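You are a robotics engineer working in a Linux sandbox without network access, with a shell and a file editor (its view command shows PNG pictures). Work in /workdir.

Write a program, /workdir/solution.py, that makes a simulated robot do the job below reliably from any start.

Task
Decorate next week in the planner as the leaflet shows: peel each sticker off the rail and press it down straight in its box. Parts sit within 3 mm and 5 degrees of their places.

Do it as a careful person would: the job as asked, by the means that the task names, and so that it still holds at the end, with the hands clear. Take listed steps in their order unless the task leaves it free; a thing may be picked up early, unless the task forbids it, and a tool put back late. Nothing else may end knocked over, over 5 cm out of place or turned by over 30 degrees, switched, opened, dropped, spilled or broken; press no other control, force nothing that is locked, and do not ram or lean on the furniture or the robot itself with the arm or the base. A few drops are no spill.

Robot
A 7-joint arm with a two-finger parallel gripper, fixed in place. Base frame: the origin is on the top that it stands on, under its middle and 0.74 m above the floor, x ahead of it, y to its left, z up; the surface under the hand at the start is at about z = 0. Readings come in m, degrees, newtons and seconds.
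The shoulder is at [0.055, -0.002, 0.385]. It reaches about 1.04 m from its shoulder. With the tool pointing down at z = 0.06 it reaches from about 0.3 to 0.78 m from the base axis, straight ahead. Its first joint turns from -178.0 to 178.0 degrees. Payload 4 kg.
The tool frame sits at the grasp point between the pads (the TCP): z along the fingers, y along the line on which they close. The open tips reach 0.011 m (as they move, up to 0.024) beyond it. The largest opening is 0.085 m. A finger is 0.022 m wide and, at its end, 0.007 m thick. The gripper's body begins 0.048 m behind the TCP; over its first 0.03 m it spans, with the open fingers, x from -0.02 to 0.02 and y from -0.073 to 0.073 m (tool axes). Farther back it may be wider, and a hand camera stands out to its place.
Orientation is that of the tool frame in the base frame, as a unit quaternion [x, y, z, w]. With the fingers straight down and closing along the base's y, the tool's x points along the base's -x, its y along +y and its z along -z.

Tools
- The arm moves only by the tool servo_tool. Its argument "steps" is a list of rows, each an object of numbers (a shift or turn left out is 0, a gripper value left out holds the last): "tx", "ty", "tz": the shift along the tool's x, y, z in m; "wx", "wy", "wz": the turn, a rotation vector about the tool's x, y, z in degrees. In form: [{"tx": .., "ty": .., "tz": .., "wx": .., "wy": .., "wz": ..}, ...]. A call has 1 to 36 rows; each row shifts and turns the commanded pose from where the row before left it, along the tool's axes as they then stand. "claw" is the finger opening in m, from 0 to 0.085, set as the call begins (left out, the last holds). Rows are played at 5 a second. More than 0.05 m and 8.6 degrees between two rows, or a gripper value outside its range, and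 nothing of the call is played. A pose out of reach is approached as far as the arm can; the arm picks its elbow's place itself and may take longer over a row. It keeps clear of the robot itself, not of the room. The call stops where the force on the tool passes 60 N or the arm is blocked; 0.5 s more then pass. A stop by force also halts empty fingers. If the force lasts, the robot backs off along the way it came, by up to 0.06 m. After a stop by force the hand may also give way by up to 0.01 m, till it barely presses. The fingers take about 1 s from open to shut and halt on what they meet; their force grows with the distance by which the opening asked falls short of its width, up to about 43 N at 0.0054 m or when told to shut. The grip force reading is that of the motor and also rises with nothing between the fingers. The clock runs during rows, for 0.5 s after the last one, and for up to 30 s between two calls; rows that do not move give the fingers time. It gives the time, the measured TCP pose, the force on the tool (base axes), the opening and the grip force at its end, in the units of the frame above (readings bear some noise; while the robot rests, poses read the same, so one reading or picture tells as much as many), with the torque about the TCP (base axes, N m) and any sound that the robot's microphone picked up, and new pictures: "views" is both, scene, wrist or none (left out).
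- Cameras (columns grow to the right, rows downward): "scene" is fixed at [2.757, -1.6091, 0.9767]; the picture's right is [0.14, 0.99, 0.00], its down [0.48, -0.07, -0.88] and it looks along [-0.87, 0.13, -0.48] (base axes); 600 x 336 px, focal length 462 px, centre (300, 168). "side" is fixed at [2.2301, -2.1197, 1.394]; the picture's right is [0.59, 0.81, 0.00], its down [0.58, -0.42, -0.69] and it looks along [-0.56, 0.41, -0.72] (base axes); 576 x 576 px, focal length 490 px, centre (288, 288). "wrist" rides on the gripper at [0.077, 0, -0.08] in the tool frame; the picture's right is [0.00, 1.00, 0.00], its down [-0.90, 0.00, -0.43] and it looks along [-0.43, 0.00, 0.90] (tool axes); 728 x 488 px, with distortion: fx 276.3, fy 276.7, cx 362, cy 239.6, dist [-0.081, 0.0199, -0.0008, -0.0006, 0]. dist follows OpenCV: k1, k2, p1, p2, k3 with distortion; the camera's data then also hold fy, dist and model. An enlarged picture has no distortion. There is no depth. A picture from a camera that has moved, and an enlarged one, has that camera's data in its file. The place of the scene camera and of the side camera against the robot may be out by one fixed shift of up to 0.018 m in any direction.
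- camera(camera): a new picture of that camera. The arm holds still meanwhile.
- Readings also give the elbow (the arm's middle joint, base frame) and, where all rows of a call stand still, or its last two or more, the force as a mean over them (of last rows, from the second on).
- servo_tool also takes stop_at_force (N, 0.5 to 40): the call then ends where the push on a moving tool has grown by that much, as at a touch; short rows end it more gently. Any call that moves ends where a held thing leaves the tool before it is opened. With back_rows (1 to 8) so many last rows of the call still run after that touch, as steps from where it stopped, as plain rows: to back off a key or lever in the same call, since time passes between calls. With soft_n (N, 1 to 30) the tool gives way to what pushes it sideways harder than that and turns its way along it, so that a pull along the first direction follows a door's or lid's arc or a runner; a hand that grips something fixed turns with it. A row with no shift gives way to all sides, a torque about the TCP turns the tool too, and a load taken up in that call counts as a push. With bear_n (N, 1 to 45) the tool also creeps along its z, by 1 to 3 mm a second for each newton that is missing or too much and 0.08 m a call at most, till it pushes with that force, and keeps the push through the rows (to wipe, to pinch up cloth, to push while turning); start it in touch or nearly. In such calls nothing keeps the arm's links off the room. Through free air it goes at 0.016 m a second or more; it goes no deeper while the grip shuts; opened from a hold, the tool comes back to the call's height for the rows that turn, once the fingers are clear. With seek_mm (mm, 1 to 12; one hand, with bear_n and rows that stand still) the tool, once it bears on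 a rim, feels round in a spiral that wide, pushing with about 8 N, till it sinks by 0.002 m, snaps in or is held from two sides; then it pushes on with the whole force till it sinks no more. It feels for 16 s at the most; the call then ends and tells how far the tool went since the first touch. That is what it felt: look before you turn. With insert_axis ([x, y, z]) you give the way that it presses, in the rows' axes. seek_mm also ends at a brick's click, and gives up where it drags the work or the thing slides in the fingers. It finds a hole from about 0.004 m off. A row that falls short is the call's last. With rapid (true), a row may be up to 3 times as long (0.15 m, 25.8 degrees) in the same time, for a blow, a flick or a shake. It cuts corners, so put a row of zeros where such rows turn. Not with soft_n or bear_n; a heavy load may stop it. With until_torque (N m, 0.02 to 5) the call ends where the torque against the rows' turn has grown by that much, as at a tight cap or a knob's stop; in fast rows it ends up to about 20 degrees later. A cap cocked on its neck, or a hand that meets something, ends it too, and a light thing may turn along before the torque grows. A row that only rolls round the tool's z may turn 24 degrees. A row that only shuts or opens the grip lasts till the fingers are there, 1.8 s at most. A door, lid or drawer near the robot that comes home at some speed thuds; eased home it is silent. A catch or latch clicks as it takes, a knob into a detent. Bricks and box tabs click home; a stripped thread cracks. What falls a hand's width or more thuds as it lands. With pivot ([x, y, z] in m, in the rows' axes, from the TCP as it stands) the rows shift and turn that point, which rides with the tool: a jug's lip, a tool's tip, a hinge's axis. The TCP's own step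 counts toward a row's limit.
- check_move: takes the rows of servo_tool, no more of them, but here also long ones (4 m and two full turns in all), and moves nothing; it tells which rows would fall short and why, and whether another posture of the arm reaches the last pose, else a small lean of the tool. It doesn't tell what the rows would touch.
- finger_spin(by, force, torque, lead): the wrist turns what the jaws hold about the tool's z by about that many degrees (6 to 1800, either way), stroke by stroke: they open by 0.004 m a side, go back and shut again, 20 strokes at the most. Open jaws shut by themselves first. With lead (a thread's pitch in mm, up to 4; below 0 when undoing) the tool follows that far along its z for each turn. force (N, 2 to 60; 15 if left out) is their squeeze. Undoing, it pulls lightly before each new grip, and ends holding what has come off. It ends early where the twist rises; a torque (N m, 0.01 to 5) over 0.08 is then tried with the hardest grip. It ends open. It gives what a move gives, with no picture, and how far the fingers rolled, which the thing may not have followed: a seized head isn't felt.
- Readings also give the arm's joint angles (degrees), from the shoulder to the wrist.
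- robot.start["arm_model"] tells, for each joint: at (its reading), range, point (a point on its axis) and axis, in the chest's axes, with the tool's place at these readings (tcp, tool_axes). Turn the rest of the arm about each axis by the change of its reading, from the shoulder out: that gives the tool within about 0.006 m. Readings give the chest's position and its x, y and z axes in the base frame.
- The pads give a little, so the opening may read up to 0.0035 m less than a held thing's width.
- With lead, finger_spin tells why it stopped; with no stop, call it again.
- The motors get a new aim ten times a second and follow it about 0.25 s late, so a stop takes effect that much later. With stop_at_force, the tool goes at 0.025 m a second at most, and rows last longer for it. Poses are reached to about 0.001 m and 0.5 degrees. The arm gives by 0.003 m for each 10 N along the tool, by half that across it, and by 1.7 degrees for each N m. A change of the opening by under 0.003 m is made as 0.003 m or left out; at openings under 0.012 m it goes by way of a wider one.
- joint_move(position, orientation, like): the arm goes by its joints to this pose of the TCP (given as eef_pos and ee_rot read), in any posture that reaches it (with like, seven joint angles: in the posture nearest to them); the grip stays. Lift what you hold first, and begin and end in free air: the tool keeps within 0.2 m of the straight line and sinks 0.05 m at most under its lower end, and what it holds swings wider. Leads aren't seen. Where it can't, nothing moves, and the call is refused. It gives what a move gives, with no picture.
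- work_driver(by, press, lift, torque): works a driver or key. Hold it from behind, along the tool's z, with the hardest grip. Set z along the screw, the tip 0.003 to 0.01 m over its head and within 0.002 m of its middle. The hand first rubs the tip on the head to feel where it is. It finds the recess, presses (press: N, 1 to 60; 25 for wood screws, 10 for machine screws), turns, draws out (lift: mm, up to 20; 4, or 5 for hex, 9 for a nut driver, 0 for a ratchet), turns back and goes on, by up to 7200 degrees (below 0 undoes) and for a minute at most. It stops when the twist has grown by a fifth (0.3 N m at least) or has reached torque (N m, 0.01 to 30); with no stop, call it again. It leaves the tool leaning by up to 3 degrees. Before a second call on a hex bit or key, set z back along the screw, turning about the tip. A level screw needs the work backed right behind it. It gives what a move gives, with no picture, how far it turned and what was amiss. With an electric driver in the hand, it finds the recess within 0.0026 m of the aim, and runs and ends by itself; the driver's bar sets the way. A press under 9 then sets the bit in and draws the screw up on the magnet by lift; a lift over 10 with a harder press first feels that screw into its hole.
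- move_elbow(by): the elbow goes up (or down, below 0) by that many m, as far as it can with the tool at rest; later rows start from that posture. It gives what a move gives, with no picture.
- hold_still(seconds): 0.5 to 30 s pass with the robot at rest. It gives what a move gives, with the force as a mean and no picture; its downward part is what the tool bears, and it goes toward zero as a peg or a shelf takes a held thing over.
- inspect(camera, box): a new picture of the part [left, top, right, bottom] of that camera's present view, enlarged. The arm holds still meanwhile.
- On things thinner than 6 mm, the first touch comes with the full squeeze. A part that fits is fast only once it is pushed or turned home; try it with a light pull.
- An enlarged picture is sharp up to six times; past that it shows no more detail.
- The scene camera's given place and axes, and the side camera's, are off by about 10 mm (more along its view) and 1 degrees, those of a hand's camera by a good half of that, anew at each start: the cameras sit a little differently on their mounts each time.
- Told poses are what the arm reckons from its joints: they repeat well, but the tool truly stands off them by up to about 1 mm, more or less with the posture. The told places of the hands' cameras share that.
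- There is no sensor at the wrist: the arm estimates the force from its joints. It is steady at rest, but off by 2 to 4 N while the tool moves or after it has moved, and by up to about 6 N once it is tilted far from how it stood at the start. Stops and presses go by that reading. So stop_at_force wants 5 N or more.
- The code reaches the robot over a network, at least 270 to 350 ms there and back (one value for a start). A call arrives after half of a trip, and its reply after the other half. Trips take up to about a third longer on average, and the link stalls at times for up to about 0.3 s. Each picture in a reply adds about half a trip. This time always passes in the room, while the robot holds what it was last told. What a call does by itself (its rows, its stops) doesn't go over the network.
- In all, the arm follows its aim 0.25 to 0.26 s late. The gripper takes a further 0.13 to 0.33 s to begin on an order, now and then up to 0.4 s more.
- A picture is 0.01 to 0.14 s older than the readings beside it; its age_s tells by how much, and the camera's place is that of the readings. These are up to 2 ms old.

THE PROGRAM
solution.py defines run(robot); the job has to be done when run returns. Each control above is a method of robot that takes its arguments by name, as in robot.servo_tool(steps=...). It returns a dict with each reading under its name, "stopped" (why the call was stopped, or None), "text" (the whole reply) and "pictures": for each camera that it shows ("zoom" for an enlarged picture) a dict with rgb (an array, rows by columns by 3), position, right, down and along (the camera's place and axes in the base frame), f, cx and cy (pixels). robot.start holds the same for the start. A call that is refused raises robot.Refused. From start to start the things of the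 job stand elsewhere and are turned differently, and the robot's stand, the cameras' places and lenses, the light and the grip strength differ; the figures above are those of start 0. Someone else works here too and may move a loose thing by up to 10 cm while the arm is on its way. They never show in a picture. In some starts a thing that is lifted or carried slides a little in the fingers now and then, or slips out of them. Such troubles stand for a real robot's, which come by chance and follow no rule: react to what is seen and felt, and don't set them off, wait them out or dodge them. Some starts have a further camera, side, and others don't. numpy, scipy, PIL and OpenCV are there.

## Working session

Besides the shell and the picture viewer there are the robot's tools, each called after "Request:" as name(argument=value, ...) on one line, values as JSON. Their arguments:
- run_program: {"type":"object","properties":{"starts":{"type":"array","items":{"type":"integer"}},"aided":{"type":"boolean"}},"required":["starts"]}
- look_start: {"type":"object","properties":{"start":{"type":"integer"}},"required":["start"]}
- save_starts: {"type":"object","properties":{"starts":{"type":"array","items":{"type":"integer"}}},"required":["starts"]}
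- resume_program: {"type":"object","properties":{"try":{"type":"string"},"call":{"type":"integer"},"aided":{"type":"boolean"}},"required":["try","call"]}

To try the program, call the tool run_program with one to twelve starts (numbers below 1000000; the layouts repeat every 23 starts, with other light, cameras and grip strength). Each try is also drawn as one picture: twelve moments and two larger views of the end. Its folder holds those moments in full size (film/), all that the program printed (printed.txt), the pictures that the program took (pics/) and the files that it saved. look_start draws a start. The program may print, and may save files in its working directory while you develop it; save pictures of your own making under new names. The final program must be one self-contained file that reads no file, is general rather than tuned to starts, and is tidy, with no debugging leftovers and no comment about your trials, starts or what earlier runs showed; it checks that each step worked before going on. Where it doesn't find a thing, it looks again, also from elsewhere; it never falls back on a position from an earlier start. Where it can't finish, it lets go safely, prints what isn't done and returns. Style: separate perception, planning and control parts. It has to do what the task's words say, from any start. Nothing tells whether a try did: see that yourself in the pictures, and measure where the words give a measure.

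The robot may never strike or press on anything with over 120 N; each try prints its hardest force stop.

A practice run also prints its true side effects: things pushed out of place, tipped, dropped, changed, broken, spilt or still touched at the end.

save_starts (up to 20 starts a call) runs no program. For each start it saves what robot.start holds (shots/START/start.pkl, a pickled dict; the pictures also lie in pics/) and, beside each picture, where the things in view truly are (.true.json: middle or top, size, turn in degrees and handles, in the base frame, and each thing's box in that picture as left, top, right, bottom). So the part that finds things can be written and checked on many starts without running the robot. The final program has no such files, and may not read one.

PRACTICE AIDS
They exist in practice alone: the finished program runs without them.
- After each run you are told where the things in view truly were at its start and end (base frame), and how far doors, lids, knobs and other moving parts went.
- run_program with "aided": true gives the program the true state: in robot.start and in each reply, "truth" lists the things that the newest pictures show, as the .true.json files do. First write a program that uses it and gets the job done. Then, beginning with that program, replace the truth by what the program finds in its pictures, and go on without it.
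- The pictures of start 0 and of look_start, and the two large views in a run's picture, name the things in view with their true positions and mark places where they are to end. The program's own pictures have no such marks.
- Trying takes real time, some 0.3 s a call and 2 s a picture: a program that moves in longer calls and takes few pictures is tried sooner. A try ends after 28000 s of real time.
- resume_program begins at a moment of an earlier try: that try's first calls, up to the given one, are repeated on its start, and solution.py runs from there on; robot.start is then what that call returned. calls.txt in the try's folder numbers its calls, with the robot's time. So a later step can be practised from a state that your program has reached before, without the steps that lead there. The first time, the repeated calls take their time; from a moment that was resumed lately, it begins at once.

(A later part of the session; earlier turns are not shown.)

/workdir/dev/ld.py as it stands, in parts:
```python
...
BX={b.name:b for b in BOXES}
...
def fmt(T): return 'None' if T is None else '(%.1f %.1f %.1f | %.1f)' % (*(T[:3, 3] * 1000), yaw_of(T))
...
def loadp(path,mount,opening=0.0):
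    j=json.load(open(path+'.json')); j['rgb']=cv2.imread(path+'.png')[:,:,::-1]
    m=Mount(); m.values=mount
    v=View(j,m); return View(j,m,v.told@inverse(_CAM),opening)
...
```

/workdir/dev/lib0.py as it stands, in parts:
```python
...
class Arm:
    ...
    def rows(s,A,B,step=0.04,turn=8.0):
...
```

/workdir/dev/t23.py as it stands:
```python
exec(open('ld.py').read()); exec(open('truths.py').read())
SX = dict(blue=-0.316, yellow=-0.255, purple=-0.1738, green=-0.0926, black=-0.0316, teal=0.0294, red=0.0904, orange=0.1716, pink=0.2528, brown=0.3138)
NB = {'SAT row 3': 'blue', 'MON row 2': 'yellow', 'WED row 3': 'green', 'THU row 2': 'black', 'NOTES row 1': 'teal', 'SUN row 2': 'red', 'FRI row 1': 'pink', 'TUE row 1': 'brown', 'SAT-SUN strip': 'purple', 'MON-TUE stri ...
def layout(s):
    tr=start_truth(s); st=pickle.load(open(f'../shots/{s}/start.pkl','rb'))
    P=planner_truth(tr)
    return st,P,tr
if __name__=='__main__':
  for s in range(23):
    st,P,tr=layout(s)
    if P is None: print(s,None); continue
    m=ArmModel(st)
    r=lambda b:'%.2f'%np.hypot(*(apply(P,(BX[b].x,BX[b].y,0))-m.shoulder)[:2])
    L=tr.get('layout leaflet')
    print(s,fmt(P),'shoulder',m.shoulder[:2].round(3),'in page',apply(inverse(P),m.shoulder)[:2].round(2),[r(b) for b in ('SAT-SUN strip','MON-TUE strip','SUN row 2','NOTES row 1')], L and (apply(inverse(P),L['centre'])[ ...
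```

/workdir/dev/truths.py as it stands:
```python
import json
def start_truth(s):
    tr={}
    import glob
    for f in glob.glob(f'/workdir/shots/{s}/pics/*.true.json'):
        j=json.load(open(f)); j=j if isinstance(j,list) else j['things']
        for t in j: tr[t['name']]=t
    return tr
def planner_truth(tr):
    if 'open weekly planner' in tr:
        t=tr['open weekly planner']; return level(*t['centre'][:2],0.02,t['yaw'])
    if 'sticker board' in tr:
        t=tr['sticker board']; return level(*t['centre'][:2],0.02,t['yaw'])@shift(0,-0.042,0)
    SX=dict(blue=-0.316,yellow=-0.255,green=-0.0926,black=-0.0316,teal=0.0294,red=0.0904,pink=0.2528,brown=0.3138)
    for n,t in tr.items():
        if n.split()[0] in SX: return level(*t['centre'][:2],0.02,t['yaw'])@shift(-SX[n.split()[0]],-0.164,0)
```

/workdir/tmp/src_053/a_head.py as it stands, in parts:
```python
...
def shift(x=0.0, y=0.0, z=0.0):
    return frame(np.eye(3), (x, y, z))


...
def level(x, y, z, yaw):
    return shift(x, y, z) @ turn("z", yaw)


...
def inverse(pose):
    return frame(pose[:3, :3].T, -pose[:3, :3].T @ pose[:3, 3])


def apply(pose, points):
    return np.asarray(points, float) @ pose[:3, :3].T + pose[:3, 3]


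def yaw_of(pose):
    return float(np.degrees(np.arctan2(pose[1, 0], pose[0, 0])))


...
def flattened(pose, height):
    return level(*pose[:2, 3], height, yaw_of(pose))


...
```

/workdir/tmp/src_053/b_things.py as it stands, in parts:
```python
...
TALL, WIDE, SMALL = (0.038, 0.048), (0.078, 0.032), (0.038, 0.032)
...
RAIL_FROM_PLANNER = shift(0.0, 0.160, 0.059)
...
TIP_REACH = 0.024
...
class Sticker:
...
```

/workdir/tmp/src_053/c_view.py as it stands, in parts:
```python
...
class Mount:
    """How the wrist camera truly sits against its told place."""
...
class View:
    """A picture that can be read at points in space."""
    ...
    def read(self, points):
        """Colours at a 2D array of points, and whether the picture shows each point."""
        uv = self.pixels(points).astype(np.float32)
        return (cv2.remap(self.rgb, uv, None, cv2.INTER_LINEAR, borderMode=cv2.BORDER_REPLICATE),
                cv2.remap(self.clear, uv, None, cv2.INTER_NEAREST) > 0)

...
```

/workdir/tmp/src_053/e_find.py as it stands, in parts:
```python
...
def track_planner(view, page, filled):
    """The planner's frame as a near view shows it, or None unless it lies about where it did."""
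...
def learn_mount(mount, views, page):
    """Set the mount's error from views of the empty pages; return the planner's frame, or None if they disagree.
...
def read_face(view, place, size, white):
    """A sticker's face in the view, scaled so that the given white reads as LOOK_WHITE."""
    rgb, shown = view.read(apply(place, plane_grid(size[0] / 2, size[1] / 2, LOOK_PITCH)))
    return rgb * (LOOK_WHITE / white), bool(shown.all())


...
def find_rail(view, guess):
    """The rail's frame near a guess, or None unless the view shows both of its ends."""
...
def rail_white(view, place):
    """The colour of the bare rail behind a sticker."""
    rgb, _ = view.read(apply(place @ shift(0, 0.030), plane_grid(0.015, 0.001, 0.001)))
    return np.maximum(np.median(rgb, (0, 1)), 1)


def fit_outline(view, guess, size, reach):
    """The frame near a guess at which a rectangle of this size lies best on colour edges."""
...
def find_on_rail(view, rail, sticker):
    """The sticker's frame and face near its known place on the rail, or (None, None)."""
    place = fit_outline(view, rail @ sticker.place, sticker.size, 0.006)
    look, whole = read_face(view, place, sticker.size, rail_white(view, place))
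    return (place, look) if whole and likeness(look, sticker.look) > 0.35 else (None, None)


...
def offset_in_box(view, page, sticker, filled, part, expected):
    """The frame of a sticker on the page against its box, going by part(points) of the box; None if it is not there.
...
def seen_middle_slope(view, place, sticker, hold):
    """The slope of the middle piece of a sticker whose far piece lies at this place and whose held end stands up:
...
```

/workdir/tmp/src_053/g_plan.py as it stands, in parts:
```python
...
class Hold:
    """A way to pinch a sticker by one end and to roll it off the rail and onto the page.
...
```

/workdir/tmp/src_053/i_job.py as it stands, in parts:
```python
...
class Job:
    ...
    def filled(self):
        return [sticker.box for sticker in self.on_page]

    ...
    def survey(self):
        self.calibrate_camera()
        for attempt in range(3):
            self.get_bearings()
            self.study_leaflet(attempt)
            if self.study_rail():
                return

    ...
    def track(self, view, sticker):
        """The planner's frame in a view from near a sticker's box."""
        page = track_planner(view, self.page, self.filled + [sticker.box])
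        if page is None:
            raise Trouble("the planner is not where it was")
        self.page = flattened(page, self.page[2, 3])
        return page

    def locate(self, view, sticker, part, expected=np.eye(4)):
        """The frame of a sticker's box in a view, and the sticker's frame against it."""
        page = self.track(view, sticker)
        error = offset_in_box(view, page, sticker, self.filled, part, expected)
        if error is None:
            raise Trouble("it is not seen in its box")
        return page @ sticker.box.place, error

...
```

```bash
cd /workdir/dev; cat > rp53.py <<'E'
"""offline: errors and slopes in the laying pictures of a clean run"""
exec(open('ld.py').read()); exec(open('truths.py').read()); exec(open('t23.py').read().split("if __name__")[0].split("\n",1)[1])
import re
PL={6900:(.52,-.402,0),6924:(.53,.402,180),6950:(.687,.119,45),6975:(.42,-.402,0),6999:(.53,.402,180),7024:(.53,.402,180),7049:(.47,-.402,0),7076:(.53,.402,180),7100:(.52,.048,0),7125:(.334,.402,45),7150:(.52,-.352,0),7175:(.659,-.09,135)}
ORDER=['SAT row 3','MON row 2','WED row 3','THU row 2','NOTES row 1','SUN row 2','FRI row 1','TUE row 1','SAT-SUN strip','MON-TUE strip']
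def go(s):
    d=f'/workdir/runs/053_start{s}'; pics=[p[:-4] for p in sorted(glob.glob(d+'/pics/*.png')) if not os.path.basename(p).startswith('000')]
    calls=[l.split()[-1] for l in open(d+'/calls.txt') if l[0].isdigit()]
    seq=[];k=0;since=[]
    for c in calls:
        if c in('camera','inspect'): seq.append((pics[k],since)); k+=1; since=[]
        else: since.append(c)
    assert k==len(pics)
    zs=[i for i,(p,_) in enumerate(seq) if 'zoom' in p]
    P=level(*PL[s][:2],0.02,PL[s][2]); m=Mount()
    pre=[loadp(p,np.zeros(6)) for p,_ in seq[:zs[0]-1]]
    dist=[np.linalg.norm(v.told[:3,3]-P[:3,3]) for v in pre]
    cal=[v for v,x in zip(pre,dist) if x<0.285][:5]
    for v in cal: v.mount=m
    page=learn_mount(m,cal,P); rail=None
    for v in pre:
        v.mount=m; r=find_rail(v,page@RAIL_FROM_PLANNER)
        rail=rail if r is None else r if rail is None else rail
    out=[]; filled=[]
    for n,(z,z2) in enumerate(zip(zs,zs[1:]+[len(seq)+1])):
        box=BX[ORDER[n]]; c=NB[box.name]; zv=loadp(seq[z][0],m.values)
        place=fit_outline(zv,rail@shift(SX[c],0.003),box.size,0.008); look,_=read_face(zv,place,box.size,rail_white(zv,place))
        st=Sticker(box.size,inverse(rail)@place,look,box)
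        items=seq[z+3:z2-1]; state='hang'; rows=[]
        for i,(p,since) in enumerate(items):
            v0=loadp(p,m.values); tool=v0.tool; tip=apply(tool,(0,0,TIP_REACH)); h=(tip[2]-0.02)*1000
            if box.size==TALL: heading=0
            elif i==0:
                local=(inverse(page)@tool)[:3,2]; heading=-90 if local[0]>0 else 90
            hold=Hold(box.size,heading,0,1)
            if h>30: kind='air'
            elif state=='air': kind='seat'
            elif state=='lift': kind='seat'
            elif h>9.5 and len(since)>=1 and (state=='seat' or len(since)>=3): kind='lift'
            else: kind={'seat':'loose','loose':'part','part':'ease','ease':'?','?':'?','hang':'?'}[state]
            state=kind
            if kind in('air','lift'):
                if kind=='air' and i==0:
                    pg=track_planner(v0,page,filled+[box]); page=page if pg is None else flattened(pg,page[2,3])
                rows.append(dict(kind=kind,p=p,h=h)); continue
            op={'seat':0,'loose':0.005,'part':0.013,'ease':0.013,'?':0.013}[kind]
            v=loadp(p,m.values,op); pg=track_planner(v,page,filled+[box])
            if pg is None: rows.append(dict(kind=kind,p=p,h=h,e=None)); continue
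            page=flattened(pg,page[2,3]); e=offset_in_box(v,pg,st,filled,hold.lying,np.eye(4)); sl=None
            if e is not None and kind in('part','ease'): sl=seen_middle_slope(v,pg@box.place@e,st,hold)
            rows.append(dict(kind=kind,p=p,h=h,e=None if e is None else inverse(hold.strip)@e@hold.strip,sl=sl,pg=pg,op=op))
        print(s,c[:3],' '.join(('|' if r['kind']=='lift' else '^') if r['kind'] in('air','lift') else '%s%s%s'%(r['kind'][0].upper(),'(none)' if r['e'] is None else '(%.1f %.1f %.1f)'%(*(r['e'][:2,3]*1000),yaw_of(r['e'])),'' if r.get('sl') is None else '<%d>'%r['sl']) for r in rows),flush=True)
        out.append(dict(box=box.name,look=look,size=box.size,heading=heading,rows=rows,mount=m.values)); filled.append(box)
    pickle.dump(out,open(f'/workdir/tmp/rp53_{s}.pkl','wb'))
if __name__=='__main__':
    for s in sys.argv[1:]:
        try: go(int(s))
        except Exception as e:
            import traceback; traceback.print_exc()
E
export OMP_NUM_THREADS=1 OPENBLAS_NUM_THREADS=1; time (python3 rp53.py 6999 > ../tmp/a.txt 2>&1 & python3 rp53.py 6924 > ../tmp/b.txt 2>&1; wait); cat ../tmp/a.txt ../tmp/b.txt
```

```text
6999 blu ^ S(-1.8 -2.2 -0.4) ^ S(-0.3 -1.5 0.4) | S(none) | ^ ^
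6999 yel ^ S(-1.0 -1.0 0.4) | S(-1.0 -0.3 0.4) | ^ ^
6999 gre ^ S(1.2 0.5 0.0) ^ S(0.5 -0.7 0.0) L(-0.0 -1.2 -0.4) P(-0.3 -1.2 -0.8)<3> E(-0.3 -1.2 -0.8)<3> ^ ^
6999 bla ^ S(-0.5 0.2 -1.6) | S(1.3 -1.0 -1.6) | S(-0.0 -2.5 -0.4) | S(-0.5 -0.5 0.0) L(-0.5 -0.5 0.4) P(-0.7 -0.8 -0.4)<10> E(-0.7 -0.5 -0.4)<8> ^ ^
6999 tea ^ S(0.0 0.0 0.4) L(-0.2 -0.0 -0.8) P(-0.2 -0.0 -0.4)<1> ^ ^ ^ S(-1.2 -0.5 0.4) ^ S(-0.8 -1.7 -0.4) L(-0.8 -1.5 -0.4) P(-1.0 -1.8 -0.8)<-2> E(-0.8 -1.7 -0.4)<1> ^ ^ ^ S(-5.5 0.4 0.0) ^ S(-2.2 0.6 0.4) ^ S(-1.7 -1.3 0.4) ^ S(-0.7 -1.3 -1.2) L(-0.5 -1.2 -0.4) P(-0.5 -1.2 0.0)<11> ^ S(-0.6 -4.8 -0.8) ^ S(-0.5 -1.2 -0.8) L(0.0 -1.0 0.8) P(-0.2 -1.0 0.4)<-2> E(-0.2 -1.0 0.4)<-1> ^ ^
6999 red ^ S(-0.0 -0.2 -0.4) L(0.0 0.0 -0.8) P(0.0 0.0 -0.8)<1> E(0.0 0.0 -0.8)<2> ^ ^
6999 pin ^ S(0.0 0.2 -0.4) L(0.0 0.5 -0.4) P(0.0 0.5 -0.4)<0> E(0.0 0.5 -0.4)<0> ^ ^
6999 bro ^ S(-0.5 -1.8 -0.8) L(-0.7 -0.8 -0.4) P(-0.7 -0.8 -0.4)<1> E(-0.7 -0.8 -0.4)<1> ^ ^
6999 pur ^ S(0.5 -1.3 0.0) L(-0.2 -0.0 -0.4) P(0.3 -1.5 -0.8)<17> E(-0.2 -1.5 -2.0)<10> ^ ^
6999 ora ^ S(0.5 -2.0 0.4) L(0.2 -2.0 -0.4) P(0.2 -2.0 -0.4)<20> E(0.2 -2.0 -0.4)<12> ^ ^
6924 blu ^ S(-1.5 -0.8 0.0) ^ S(-0.6 -2.0 0.0) ^ S(-1.0 -1.8 0.4) | S(-1.0 -0.8 0.4) | ^ ^
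6924 yel ^ S(0.0 0.0 0.4) | S(-0.2 0.5 0.4) | ^ ^
6924 gre ^ S(-0.8 -0.2 0.0) L(-0.5 -0.2 0.8) P(-0.5 -0.2 0.8)<4> | S(0.5 -0.0 -0.8) L(0.3 -0.5 -1.6) P(0.3 -0.5 -1.6)<1> | S(0.3 -3.0 0.8) | S(-0.2 -2.0 0.4) L(-0.4 -2.3 0.0) | S(0.0 -2.2 0.4) | ^ ^ ^ S(none) ^ ^ ^ S(none) ^ ^ ^ S(none)
real	1m19.848s
user	1m49.357s
sys	0m1.566s
```

```bash
cd /workdir/dev; python3 - <<'E'
s=open('rp53.py').read()
s=s.replace("            state=kind\n","            left=len(items)-i\n            kind={4:'part',3:'ease'}.get(left,'air' if i==0 else 'lift')\n")
s=s.replace("v0=loadp(p,m.values); tool","\n            if i and len(items)-i not in (3,4): continue\n            v0=loadp(p,m.values); tool")
s=s.replace("print(s,c[:3],","print(s,c[:3],len(items),")
open('rp53b.py','w').write(s)
E
export OMP_NUM_THREADS=1 OPENBLAS_NUM_THREADS=1; time (python3 rp53b.py 6900 6950 6975 7024 7049 6999 > ../tmp/a.txt 2>&1 & python3 rp53b.py 7076 7100 7125 7150 7175 > ../tmp/b.txt 2>&1; wait); cat ../tmp/a.txt ../tmp/b.txt
```

```text
6900 blu 7 ^ P(-0.2 -1.7 0.4)<0> E(-0.2 -1.7 0.4)<1>
6900 yel 7 ^ P(-0.2 -0.0 -0.4)<20> E(-0.2 -0.2 -0.4)<7>
6900 gre 7 ^ P(0.0 -1.2 0.4)<0> E(0.0 -1.2 0.4)<-1>
6900 bla 7 ^ P(-0.0 -0.7 0.8)<0> E(-0.0 -0.5 0.8)<3>
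6900 tea 7 ^ P(0.0 0.0 -0.4)<21> E(-0.2 -0.0 -0.4)<-2>
6900 red 29 ^ P(-0.3 -1.0 -0.4)<11> E(-0.3 -1.2 -0.4)<-2>
6900 pin 11 ^ P(1.0 -0.3 -0.4)<22> E(1.2 -0.5 0.4)<2>
6900 bro 17 ^ P(0.5 0.5 0.0)<11> E(0.5 0.5 0.0)<2>
6900 pur 11 ^ P(-1.0 -1.2 -2.0)<15> E(-0.7 -1.3 -1.6)<6>
6900 ora 7 ^ P(-0.0 -1.2 -0.4)<0> E(-0.0 -1.2 -0.4)<0>
6950 blu 7 ^ P(0.2 0.2 0.0)<0> E(0.2 0.2 0.0)<1>
6950 yel 7 ^ P(-0.5 -0.0 0.4)<0> E(-0.5 -0.3 0.4)<1>
6950 gre 9 ^ P(0.2 -1.5 0.0)<1> E(0.2 -1.5 0.0)<1>
6950 bla 9 ^ P(0.0 -0.7 0.8)<0> E(0.0 -0.2 0.8)<3>
6950 tea 9 ^ P(0.5 -1.0 0.4)<17> E(0.5 -1.0 0.4)<5>
6950 red 7 ^ P(-0.5 -0.8 0.0)<26> E(-0.3 -0.7 0.8)<7>
6950 pin 7 ^ P(1.0 -1.5 0.0)<-1> E(0.7 -1.5 -0.4)<-1>
6950 bro 7 ^ P(-0.2 -0.2 0.0)<0> E(-0.2 -0.5 0.0)<-2>
6950 pur 11 ^ P(0.2 2.0 -0.8)<14> E(0.2 2.0 -0.8)<-1>
6950 ora 9 ^ P(-0.0 -1.0 -0.4)<17> E(-0.0 -1.0 -0.4)<9>
6975 blu 11 ^ P(-0.0 -1.5 -0.4)<0> E(-0.0 -1.5 -0.4)<9>
6975 yel 7 ^ P(-1.0 1.8 -0.4)<15> E(-1.2 1.8 -1.2)<0>
6975 gre 7 ^ P(0.5 -0.2 0.4)<1> E(0.2 -0.2 -0.4)<0>
6975 bla 7 ^ P(0.7 0.2 0.8)<0> E(0.7 -0.0 0.8)<0>
6975 tea 14 ^ P(0.3 -2.0 -0.4)<26> E(0.3 -2.0 -0.4)<15>
6975 red 11 ^ P(-0.7 -1.3 -0.4)<2> E(-0.7 -1.3 -0.4)<2>
6975 pin 9 ^ P(0.3 -1.0 -0.8)<16> E(0.3 -1.2 -0.4)<-1>
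6975 bro 9 ^ P(0.5 -1.0 -0.4)<0> E(0.7 -1.0 -0.4)<2>
6975 pur 9 ^ P(-0.7 -1.0 0.4)<0> E(-0.7 -1.0 0.4)<0>
6975 ora 9 ^ P(-1.2 -1.5 -1.2)<-2> E(-1.2 -1.5 -1.2)<12>
7024 blu 9 ^ P(0.5 -2.0 0.0)<2> E(0.5 -2.3 0.0)<1>
7024 yel 15 ^ P(0.0 -1.5 0.0)<13> E(0.0 -1.5 0.4)<-2>
7024 gre 7 ^ P(-0.0 -0.7 -0.4)<3> E(-0.0 -0.7 -0.4)<-2>
7024 bla 7 ^ P(-1.3 -1.5 -1.2)<0> E(-1.0 -1.0 -0.8)<3>
7024 tea 10 ^ P(-0.3 -1.2 0.8)<2> E(-0.3 -1.2 0.8)<-2>
7024 red 9 ^ P(-1.3 -1.5 -0.8)<0> E(-1.3 -1.5 -0.8)<1>
7024 pin 7 ^ P(0.5 -1.2 0.4)<0> E(0.5 -1.3 0.4)<1>
7024 bro 7 ^ P(-0.3 -1.0 -0.4)<0> E(-0.3 -1.0 -0.4)<-1>
7024 pur 9 ^ P(0.6 -1.7 -0.0)<19> E(0.3 -1.7 -0.8)<13>
7024 ora 7 ^ P(-0.2 -0.3 0.4)<16> E(-0.2 -0.3 0.4)<8>
7049 blu 9 ^ P(0.8 -1.5 0.0)<2> E(0.8 -1.2 0.4)<-2>
7049 yel 9 ^ P(0.5 -1.0 0.4)<0> E(0.5 -1.0 0.4)<1>
7049 gre 7 ^ P(-0.5 -0.7 0.0)<21> E(-0.5 -0.7 0.0)<6>
7049 bla 7 ^ P(0.8 -0.5 1.6)<17> E(0.5 -0.2 0.8)<5>
7049 tea 7 ^ P(0.0 -0.7 0.4)<15> E(0.0 -0.7 0.4)<0>
7049 red 7 ^ P(-0.5 -1.2 0.4)<0> E(-0.5 -1.2 0.4)<3>
7049 pin 9 ^ P(0.8 -1.0 0.0)<-2> E(0.5 -1.0 -0.4)<-2>
7049 bro 13 ^ P(0.0 -1.5 0.0)<0> E(0.0 -1.5 0.0)<6>
7049 pur 11 ^ P(-0.3 -2.0 -0.4)<16> E(-0.3 -2.0 -0.4)<6>
7049 ora 13 ^ P(-0.0 -2.0 -0.4)<20> E(-0.0 -2.0 -0.8)<13>
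6999 blu 9 ^ P(-0.5 -1.5 0.0)<-1> E(-0.5 -1.5 0.0)<0>
6999 yel 7 ^ P(-0.8 -0.8 0.0)<-1> E(-0.8 -0.8 0.0)<-2>
6999 gre 9 ^ P(-0.3 -1.2 -0.8)<3> E(-0.3 -1.2 -0.8)<3>
6999 bla 13 ^ P(-0.7 -0.8 -0.4)<10> E(-0.7 -0.5 -0.4)<8>
6999 tea 34 ^ P(-0.2 -1.0 0.4)<-2> E(-0.2 -1.0 0.4)<-1>
6999 red 7 ^ P(0.0 0.0 -0.8)<1> E(0.0 0.0 -0.8)<2>
6999 pin 7 ^ P(0.0 0.5 -0.4)<0> E(0.0 0.5 -0.4)<0>
6999 bro 7 ^ P(-0.7 -0.8 -0.4)<0> E(-0.7 -0.8 -0.4)<1>
6999 pur 7 ^ P(0.3 -1.5 -0.8)<17> E(-0.2 -1.5 -2.0)<10>
6999 ora 7 ^ P(0.2 -2.0 -0.4)<20> E(0.2 -2.0 -0.4)<12>
7076 blu 13 ^ P(-0.2 -1.8 0.0)<20> E(-0.2 -1.5 0.0)<8>
7076 yel 9 ^ P(-0.2 -1.5 0.0)<4> E(-0.2 -1.5 0.4)<7>
7076 gre 29 ^ P(-0.7 -1.3 0.4)<14> E(-0.7 -1.3 0.4)<2>
7076 bla 7 ^ P(-0.7 -0.3 -0.8)<17> E(-0.5 -0.0 -0.4)<0>
7076 tea 15 ^ P(-0.3 -2.0 -0.4)<2> E(-0.3 -2.0 -0.4)<2>
7076 red 7 ^ P(-0.5 -0.3 -0.4)<0> E(-0.5 -0.0 -0.4)<-2>
7076 pin 9 ^ P(0.0 -0.7 0.4)<0> E(0.0 -0.7 0.4)<-2>
7076 bro 7 ^ P(0.2 -0.5 -0.4)<1> E(0.2 -0.5 -0.4)<0>
7076 pur 7 ^ P(0.5 -1.5 -0.8)<-1> E(0.5 -1.5 -0.8)<-2>
7076 ora 7 ^ P(-0.5 -1.5 -0.8)<14> E(-0.5 -1.5 -0.8)<8>
7100 blu 7 ^ P(-0.3 -1.5 0.4)<0> E(-0.3 -1.5 0.4)<-2>
7100 yel 9 ^ P(0.7 -1.3 0.4)<18> E(0.7 -1.3 0.4)<2>
7100 gre 7 ^ P(-1.2 -0.8 0.4)<0> E(-1.2 -0.8 0.4)<-1>
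7100 bla 7 ^ P(0.0 -0.5 0.8)<0> E(0.0 -0.5 0.4)<-2>
7100 tea 13 ^ P(-0.3 -1.7 1.6)<0> E(-0.2 -1.8 2.0)<-2>
7100 red 9 ^ P(-0.7 -1.8 0.8)<0> E(-0.7 -1.8 0.4)<0>
7100 pin 7 ^ P(-0.5 0.5 -0.4)<0> E(-0.5 0.2 -0.4)<2>
7100 bro 18 ^ P(0.0 -2.0 0.4)<21> E(0.0 -2.0 0.4)<7>
7100 pur 11 ^ P(-0.3 -1.0 -0.4)<20> E(-0.3 -1.0 -0.4)<7>
7100 ora 9 ^ P(0.3 -1.2 0.8)<0> E(0.3 -1.2 0.8)<0>
7125 blu 15 ^ P(-0.8 -1.2 0.0)<0> E(-0.8 -1.0 0.0)<1>
7125 yel 7 ^ P(0.2 -1.5 -0.4)<3> E(0.5 -1.5 0.4)<-2>
7125 gre 7 ^ P(-0.8 -1.0 0.0)<20> E(-0.8 -1.0 0.0)<8>
7125 bla 9 ^ P(0.0 -0.5 0.4)<0> E(-0.5 -0.5 -0.4)<-2>
7125 tea 7 ^ P(1.0 0.0 0.8)<-1> E(1.0 -0.2 0.4)<-2>
7125 red 7 ^ P(1.0 -0.7 0.4)<0> E(1.0 -0.7 0.4)<0>
7125 pin 7 ^ P(0.0 -0.5 0.4)<0> E(0.2 -0.5 0.8)<0>
7125 bro 7 ^ P(0.5 -0.8 2.0)<22> E(0.3 -0.7 1.6)<4>
7125 pur 9 ^ P(0.3 -1.5 -0.8)<21> E(0.3 -1.5 -0.8)<11>
7125 ora 9 ^ P(-0.5 -1.8 2.0)<25> E(-0.5 -1.8 2.0)<17>
7150 blu 7 ^ P(0.2 -1.0 0.0)<1> E(0.3 -1.0 0.4)<2>
7150 yel 7 ^ P(-0.7 -0.8 0.4)<0> E(-0.7 -0.8 0.4)<1>
7150 gre 11 ^ P(-0.2 -1.0 0.4)<21> E(-0.5 -0.7 -0.4)<2>
7150 bla 9 ^ P(-0.7 -0.8 0.8)<0> E(-0.7 -0.8 0.4)<0>
7150 tea 7 ^ P(-0.7 -0.0 -0.4)<14> E(-0.7 -0.0 -0.8)<6>
7150 red 9 ^ P(0.2 -1.2 0.0)<1> E(0.2 -1.5 -0.4)<-2>
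7150 pin 7 ^ P(0.2 -1.2 0.0)<-2> E(0.5 -1.2 0.8)<-2>
7150 bro 9 ^ P(0.0 0.0 0.0)<4> E(0.8 -1.0 0.0)<-2>
7150 pur 7 ^ P(0.7 -0.5 0.8)<17> E(0.7 -0.5 0.8)<8>
7150 ora 9 ^ P(0.8 -1.7 0.4)<-2> E(0.8 -1.7 0.4)<-1>
7175 blu 7 ^ P(-0.8 -0.8 0.0)<0> E(-0.8 -0.8 0.0)<1>
7175 yel 17 ^ P(-0.2 0.2 0.0)<20> E(-0.2 -0.0 -0.4)<6>
7175 gre 9 ^ P(0.5 -1.0 -0.8)<1> E(0.5 -1.0 -0.4)<5>
7175 bla 7 ^ P(-0.0 -0.7 -0.8)<0> E(-0.0 -0.7 -0.8)<-2>
7175 tea 11 ^ P(-0.0 -1.0 -0.4)<2> E(-0.0 -0.7 -0.4)<2>
7175 red 7 ^ P(-2.2 0.0 -0.4)<1> E(-2.2 0.0 -0.4)<1>
7175 pin 9 ^ P(-0.7 -0.5 0.4)<0> E(-0.7 -0.5 0.4)<-2>
7175 bro 7 ^ P(-0.0 -0.2 -0.4)<19> E(-0.0 -0.2 -0.4)<5>
7175 pur 7 ^ P(-0.2 -0.2 -0.8)<19> E(-0.2 -0.2 -0.8)<11>
7175 ora 9 ^ P(-0.0 -1.0 -0.4)<17> E(-0.3 -0.7 -0.8)<10>
real	4m4.818s
user	7m24.458s
sys	0m3.191s
```

```bash
cd /workdir/dev; cat > rp53c.py <<'E'
exec(open('ld.py').read())
d='/workdir/runs/053_start6999/pics/'
pics=[p[:-4] for p in sorted(glob.glob(d+'*.png')) if not os.path.basename(p).startswith('000')]
job=Job.__new__(Job); job.page=job.rail=None; job.pictured={}; job.on_rail,job.on_page=[],[]
class H:
    mount=Mount()
    def rise(s,h): pass
job.hand=H()
def ld(p,op):
    v=loadp(p,job.hand.mount.values,op); v.mount=job.hand.mount; return v
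def raw(n):
    j=json.load(open(d+n+'.json')); j['rgb']=cv2.imread(d+n+'.png')[:,:,::-1]; return View(j)
job.start_views=[raw(os.path.basename(p)[:-4]) for p in sorted(glob.glob(d+'000_s*.png'))]+[ld(d+'000_wrist',0.085)]
it=iter(pics); job.view_from=lambda *a,**k: ld(next(it),0.085)
job.survey(); print('next',next(it),job.hand.mount.values)
st=[s for s in job.on_rail if s.box.name=='THU row 2'][0]
job.on_page=[s for s in job.on_rail if s.box.name in('SAT row 3','MON row 2','WED row 3')]
src,st.look=find_on_rail(ld(d+'198_zoom',0),job.rail,st); hold=Hold(TALL,0,0,1)
for n,op in ((209,0),(212,0),(214,0),(217,0),(219,0),(221,0),(223,0),(225,0),(229,.005),(231,.013),(233,.013)):
    v=ld(d+'%03d_wrist'%n,op)
    if n in(209,214,219,223): job.track(v,st); continue
    box,e=job.locate(v,st,hold.lying); print(n,fmt(e),seen_middle_slope(v,box@e,st,hold) if op>0.01 else '')
    if n==231:
        for o in (0.011,0.012,0.013,0.014,0.015):
            w=ld(d+'231_wrist',o); print(' opening',o,[seen_middle_slope(w,box@e@shift(dx,dy),st,hold) for dx in(-.00025,0,.00025) for dy in(-.00025,0,.00025)])
E
time python3 rp53c.py
```

```text
next /workdir/runs/053_start6999/pics/035_wrist [ 0.0013  0.0031  0.0034 -0.005   0.0018 -0.0087]
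212 (-0.8 0.2 0.0 | -2.0) 
217 (1.3 -1.0 0.0 | -1.6) 
221 (0.0 -2.5 0.0 | 0.4) 
225 (-0.5 -0.5 0.0 | 0.4) 
229 (-0.5 -0.5 0.0 | 0.4) 
231 (-1.0 -0.8 0.0 | -0.8) 13
 opening 0.011 [13, 12, 12, 12, 12, 11, 12, 11, 9]
 opening 0.012 [13, 12, 11, 13, 11, 10, 12, 11, 10]
 opening 0.013 [13, 13, 11, 13, 13, 10, 13, 10, 10]
 opening 0.014 [13, 13, 11, 13, 13, 10, 13, 13, 10]
 opening 0.015 [13, 13, 13, 13, 13, 10, 13, 13, 10]
233 (-0.7 -0.5 0.0 | -0.4) 7
real	0m35.558s
user	0m35.914s
sys	0m0.241s
```

```bash
cd /workdir; python3 - <<'E'
import glob,os,time,collections
R=collections.defaultdict(list)
for d in glob.glob('runs/*_start*'):
    R[d.split('/')[1][:3]].append(d)
for r in sorted(R)[-24:]:
    t0=min(os.path.getmtime(d+'/solution.py') for d in R[r] if os.path.exists(d+'/solution.py'))
    ts=[os.path.getmtime(f) for d in R[r] for f in glob.glob(d+'/*')+glob.glob(d+'/pics/*')+[d]]
    ts=[t for t in ts if t0<=t<t0+4*3600]
    n=[sum(1 for l in open(d+'/calls.txt')) for d in R[r] if os.path.exists(d+'/calls.txt')]
    print(r,len(R[r]),time.strftime('%H:%M',time.gmtime(t0)),'dur %.0f min'%((max(ts)-t0)/60),'calls',sum(n),'max',max(n) if n else 0)
E
```

```text
027 3 11:19 dur 6 min calls 147 max 51
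028 8 11:47 dur 38 min calls 1660 max 338
029 8 12:40 dur 64 min calls 2424 max 331
030 8 13:49 dur 112 min calls 3446 max 611
031 8 15:49 dur 30 min calls 1514 max 298
032 8 16:30 dur 52 min calls 3023 max 475
033 8 17:25 dur 52 min calls 2727 max 457
034 8 18:26 dur 132 min calls 3090 max 485
035 1 20:42 dur 12 min calls 149 max 149
036 1 20:56 dur 10 min calls 114 max 114
037 1 21:06 dur 1 min calls 114 max 114
038 1 21:08 dur 1 min calls 114 max 114
039 1 21:09 dur 1 min calls 114 max 114
040 1 21:10 dur 1 min calls 114 max 114
042 6 21:17 dur 9 min calls 448 max 107
044 12 21:36 dur 4 min calls 381 max 57
046 8 22:03 dur 20 min calls 1224 max 180
047 1 22:27 dur 3 min calls 54 max 54
048 1 22:35 dur 1 min calls 61 max 61
049 1 22:37 dur 1 min calls 63 max 63
050 8 22:46 dur 132 min calls 4027 max 563
051 8 01:08 dur 16 min calls 978 max 152
052 10 01:32 dur 27 min calls 907 max 231
053 12 02:20 dur 141 min calls 5649 max 534
```

```bash
cd /workdir; python3 - <<'E'
import glob,os,time
for r in ('053','050','034','033','032'):
  for d in sorted(glob.glob(f'runs/{r}_start*')):
    t0=os.path.getmtime(d+'/solution.py')
    ts=sorted(os.path.getmtime(f) for f in glob.glob(d+'/*')+glob.glob(d+'/pics/*')+[d,d+'/pics'] if os.path.exists(f))
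    ts=[t for t in ts if t>=t0]
    print(d,len(ts),['%.0f'%((t-t0)/60) for t in ts[::max(1,len(ts)//6)]+ts[-1:]],sum(1 for l in open(d+'/calls.txt')))
E
uptime
```

```text
runs/053_start6900 6 ['0', '136', '136', '136', '137', '137', '137'] 532
runs/053_start6924 6 ['0', '29', '29', '29', '30', '30', '30'] 242
runs/053_start6950 6 ['0', '133', '133', '133', '134', '134', '134'] 465
runs/053_start6975 6 ['0', '98', '98', '98', '99', '99', '99'] 479
runs/053_start6999 6 ['0', '118', '118', '119', '120', '120', '120'] 534
runs/053_start7024 6 ['0', '87', '87', '87', '88', '88', '88'] 469
runs/053_start7049 6 ['0', '139', '139', '139', '140', '140', '140'] 487
runs/053_start7076 6 ['0', '109', '109', '110', '111', '111', '111'] 531
runs/053_start7100 6 ['0', '112', '112', '112', '113', '113', '113'] 499
runs/053_start7125 6 ['0', '110', '110', '110', '111', '111', '111'] 467
runs/053_start7150 6 ['0', '92', '92', '92', '93', '93', '93'] 462
runs/053_start7175 6 ['0', '93', '93', '93', '94', '94', '94'] 482
runs/050_start1152 102 ['0', '8', '17', '34', '45', '56', '86'] 563
runs/050_start1191 82 ['0', '7', '17', '30', '47', '67', '90', '91'] 442
runs/050_start1206 92 ['0', '8', '20', '38', '57', '85', '131', '131'] 506
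runs/050_start1239 86 ['0', '7', '18', '26', '44', '92', '108', '108'] 524
runs/050_start1250 107 ['0', '10', '23', '32', '62', '71', '126', '126'] 563
runs/050_start1279 81 ['0', '5', '12', '29', '44', '51', '72', '73'] 440
runs/050_start1303 89 ['0', '8', '15', '22', '29', '47', '88', '89'] 481
runs/050_start1324 90 ['0', '9', '22', '30', '56', '84', '88'] 508
runs/034_start119 88 ['0', '5', '15', '35', '45', '80', '131', '132'] 485
runs/034_start167 76 ['0', '4', '10', '22', '35', '60', '73', '74'] 409
runs/034_start23009 81 ['0', '5', '20', '39', '47', '56', '64', '65'] 442
runs/034_start2317 86 ['0', '6', '14', '22', '28', '36', '43', '43'] 476
runs/034_start260 79 ['0', '5', '16', '23', '39', '58', '90', '90'] 424
runs/034_start393 8 ['0', '0', '0', '0', '0', '0', '0', '0', '0'] 2
runs/034_start46020 76 ['0', '4', '10', '27', '44', '75', '101', '102'] 418
runs/034_start933 77 ['0', '4', '10', '25', '64', '96', '123', '124'] 434
runs/033_start1 8 ['0', '7', '7', '7', '7', '7', '8', '8', '8'] 90
runs/033_start16 8 ['0', '45', '45', '46', '46', '46', '47', '47', '47'] 402
runs/033_start18 8 ['0', '50', '50', '51', '51', '51', '52', '52', '52'] 441
runs/033_start22 8 ['0', '50', '50', '51', '51', '51', '52', '52', '52'] 433
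runs/033_start3 8 ['0', '49', '49', '49', '49', '49', '50', '50', '50'] 435
runs/033_start39 8 ['0', '20', '20', '20', '20', '20', '21', '21', '21'] 200
runs/033_start4 8 ['0', '31', '31', '31', '31', '31', '32', '32', '32'] 269
runs/033_start6 8 ['0', '48', '48', '48', '48', '48', '49', '49', '49'] 457
runs/032_start1 57 ['0', '7', '13', '19', '24', '29', '31', '32'] 274
runs/032_start16 65 ['0', '9', '15', '21', '27', '32', '36', '37'] 328
runs/032_start18 96 ['0', '13', '21', '30', '36', '43', '50'] 471
runs/032_start22 95 ['0', '10', '19', '29', '36', '43', '51', '52'] 475
runs/032_start3 85 ['0', '12', '20', '29', '35', '42', '46', '46'] 399
runs/032_start39 77 ['0', '9', '15', '23', '29', '34', '38', '39'] 373
runs/032_start4 84 ['0', '13', '21', '30', '35', '41', '45'] 412
runs/032_start6 61 ['0', '8', '13', '18', '24', '29', '32', '32'] 291
 04:50:56 up 21:42,  0 users,  load average: 0.60, 1.17, 0.65
```

```bash
cd /workdir; for d in runs/053_start*; do cmp solution.py $d/solution.py || echo DIFF $d; done; echo same-as-tested; grep -n -i -E "open\(|pickle|truth|imwrite|debug|trial|TODO|np\.load|\.save" solution.py; sed -n 1,25p solution.py; grep -n "print(" solution.py
```

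```text
same-as-tested
"""Decorate the planner as the leaflet shows.

The file has four parts: geometry and what is known of the things, perception (pictures to places),
planning (places to tool poses) and control (moves, checks and the job itself).
All lengths are in metres, all angles in degrees unless a name says otherwise.
"""
import itertools
from contextlib import suppress
from dataclasses import dataclass

import cv2
import numpy as np
from scipy.optimize import least_squares, linear_sum_assignment
from scipy.spatial.transform import Rotation


# ======================================================================================================
# Geometry
# ======================================================================================================

def frame(rotation, origin=(0.0, 0.0, 0.0)):
    pose = np.eye(4)
    pose[:3, :3] = rotation
    pose[:3, 3] = origin
    return pose
1625:                print(f"{sticker.box.name}: {trouble}")
1665:                print(f"{sticker.box.name}: {trouble}")
1678:                print(f"{sticker.box.name}: {trouble}")
1694:            print(f"{box.name}: pressed down {1000 * distance:.1f} mm and {angle:.1f} degrees from its place")
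1697:            print("Not done: no sticker is placed.")
1699:            print("Not done: " + ", ".join(undone) if undone else f"Done: all {len(self.pictured)} stickers are in their boxes.")
1708:            print("Stopped:", trouble)
```

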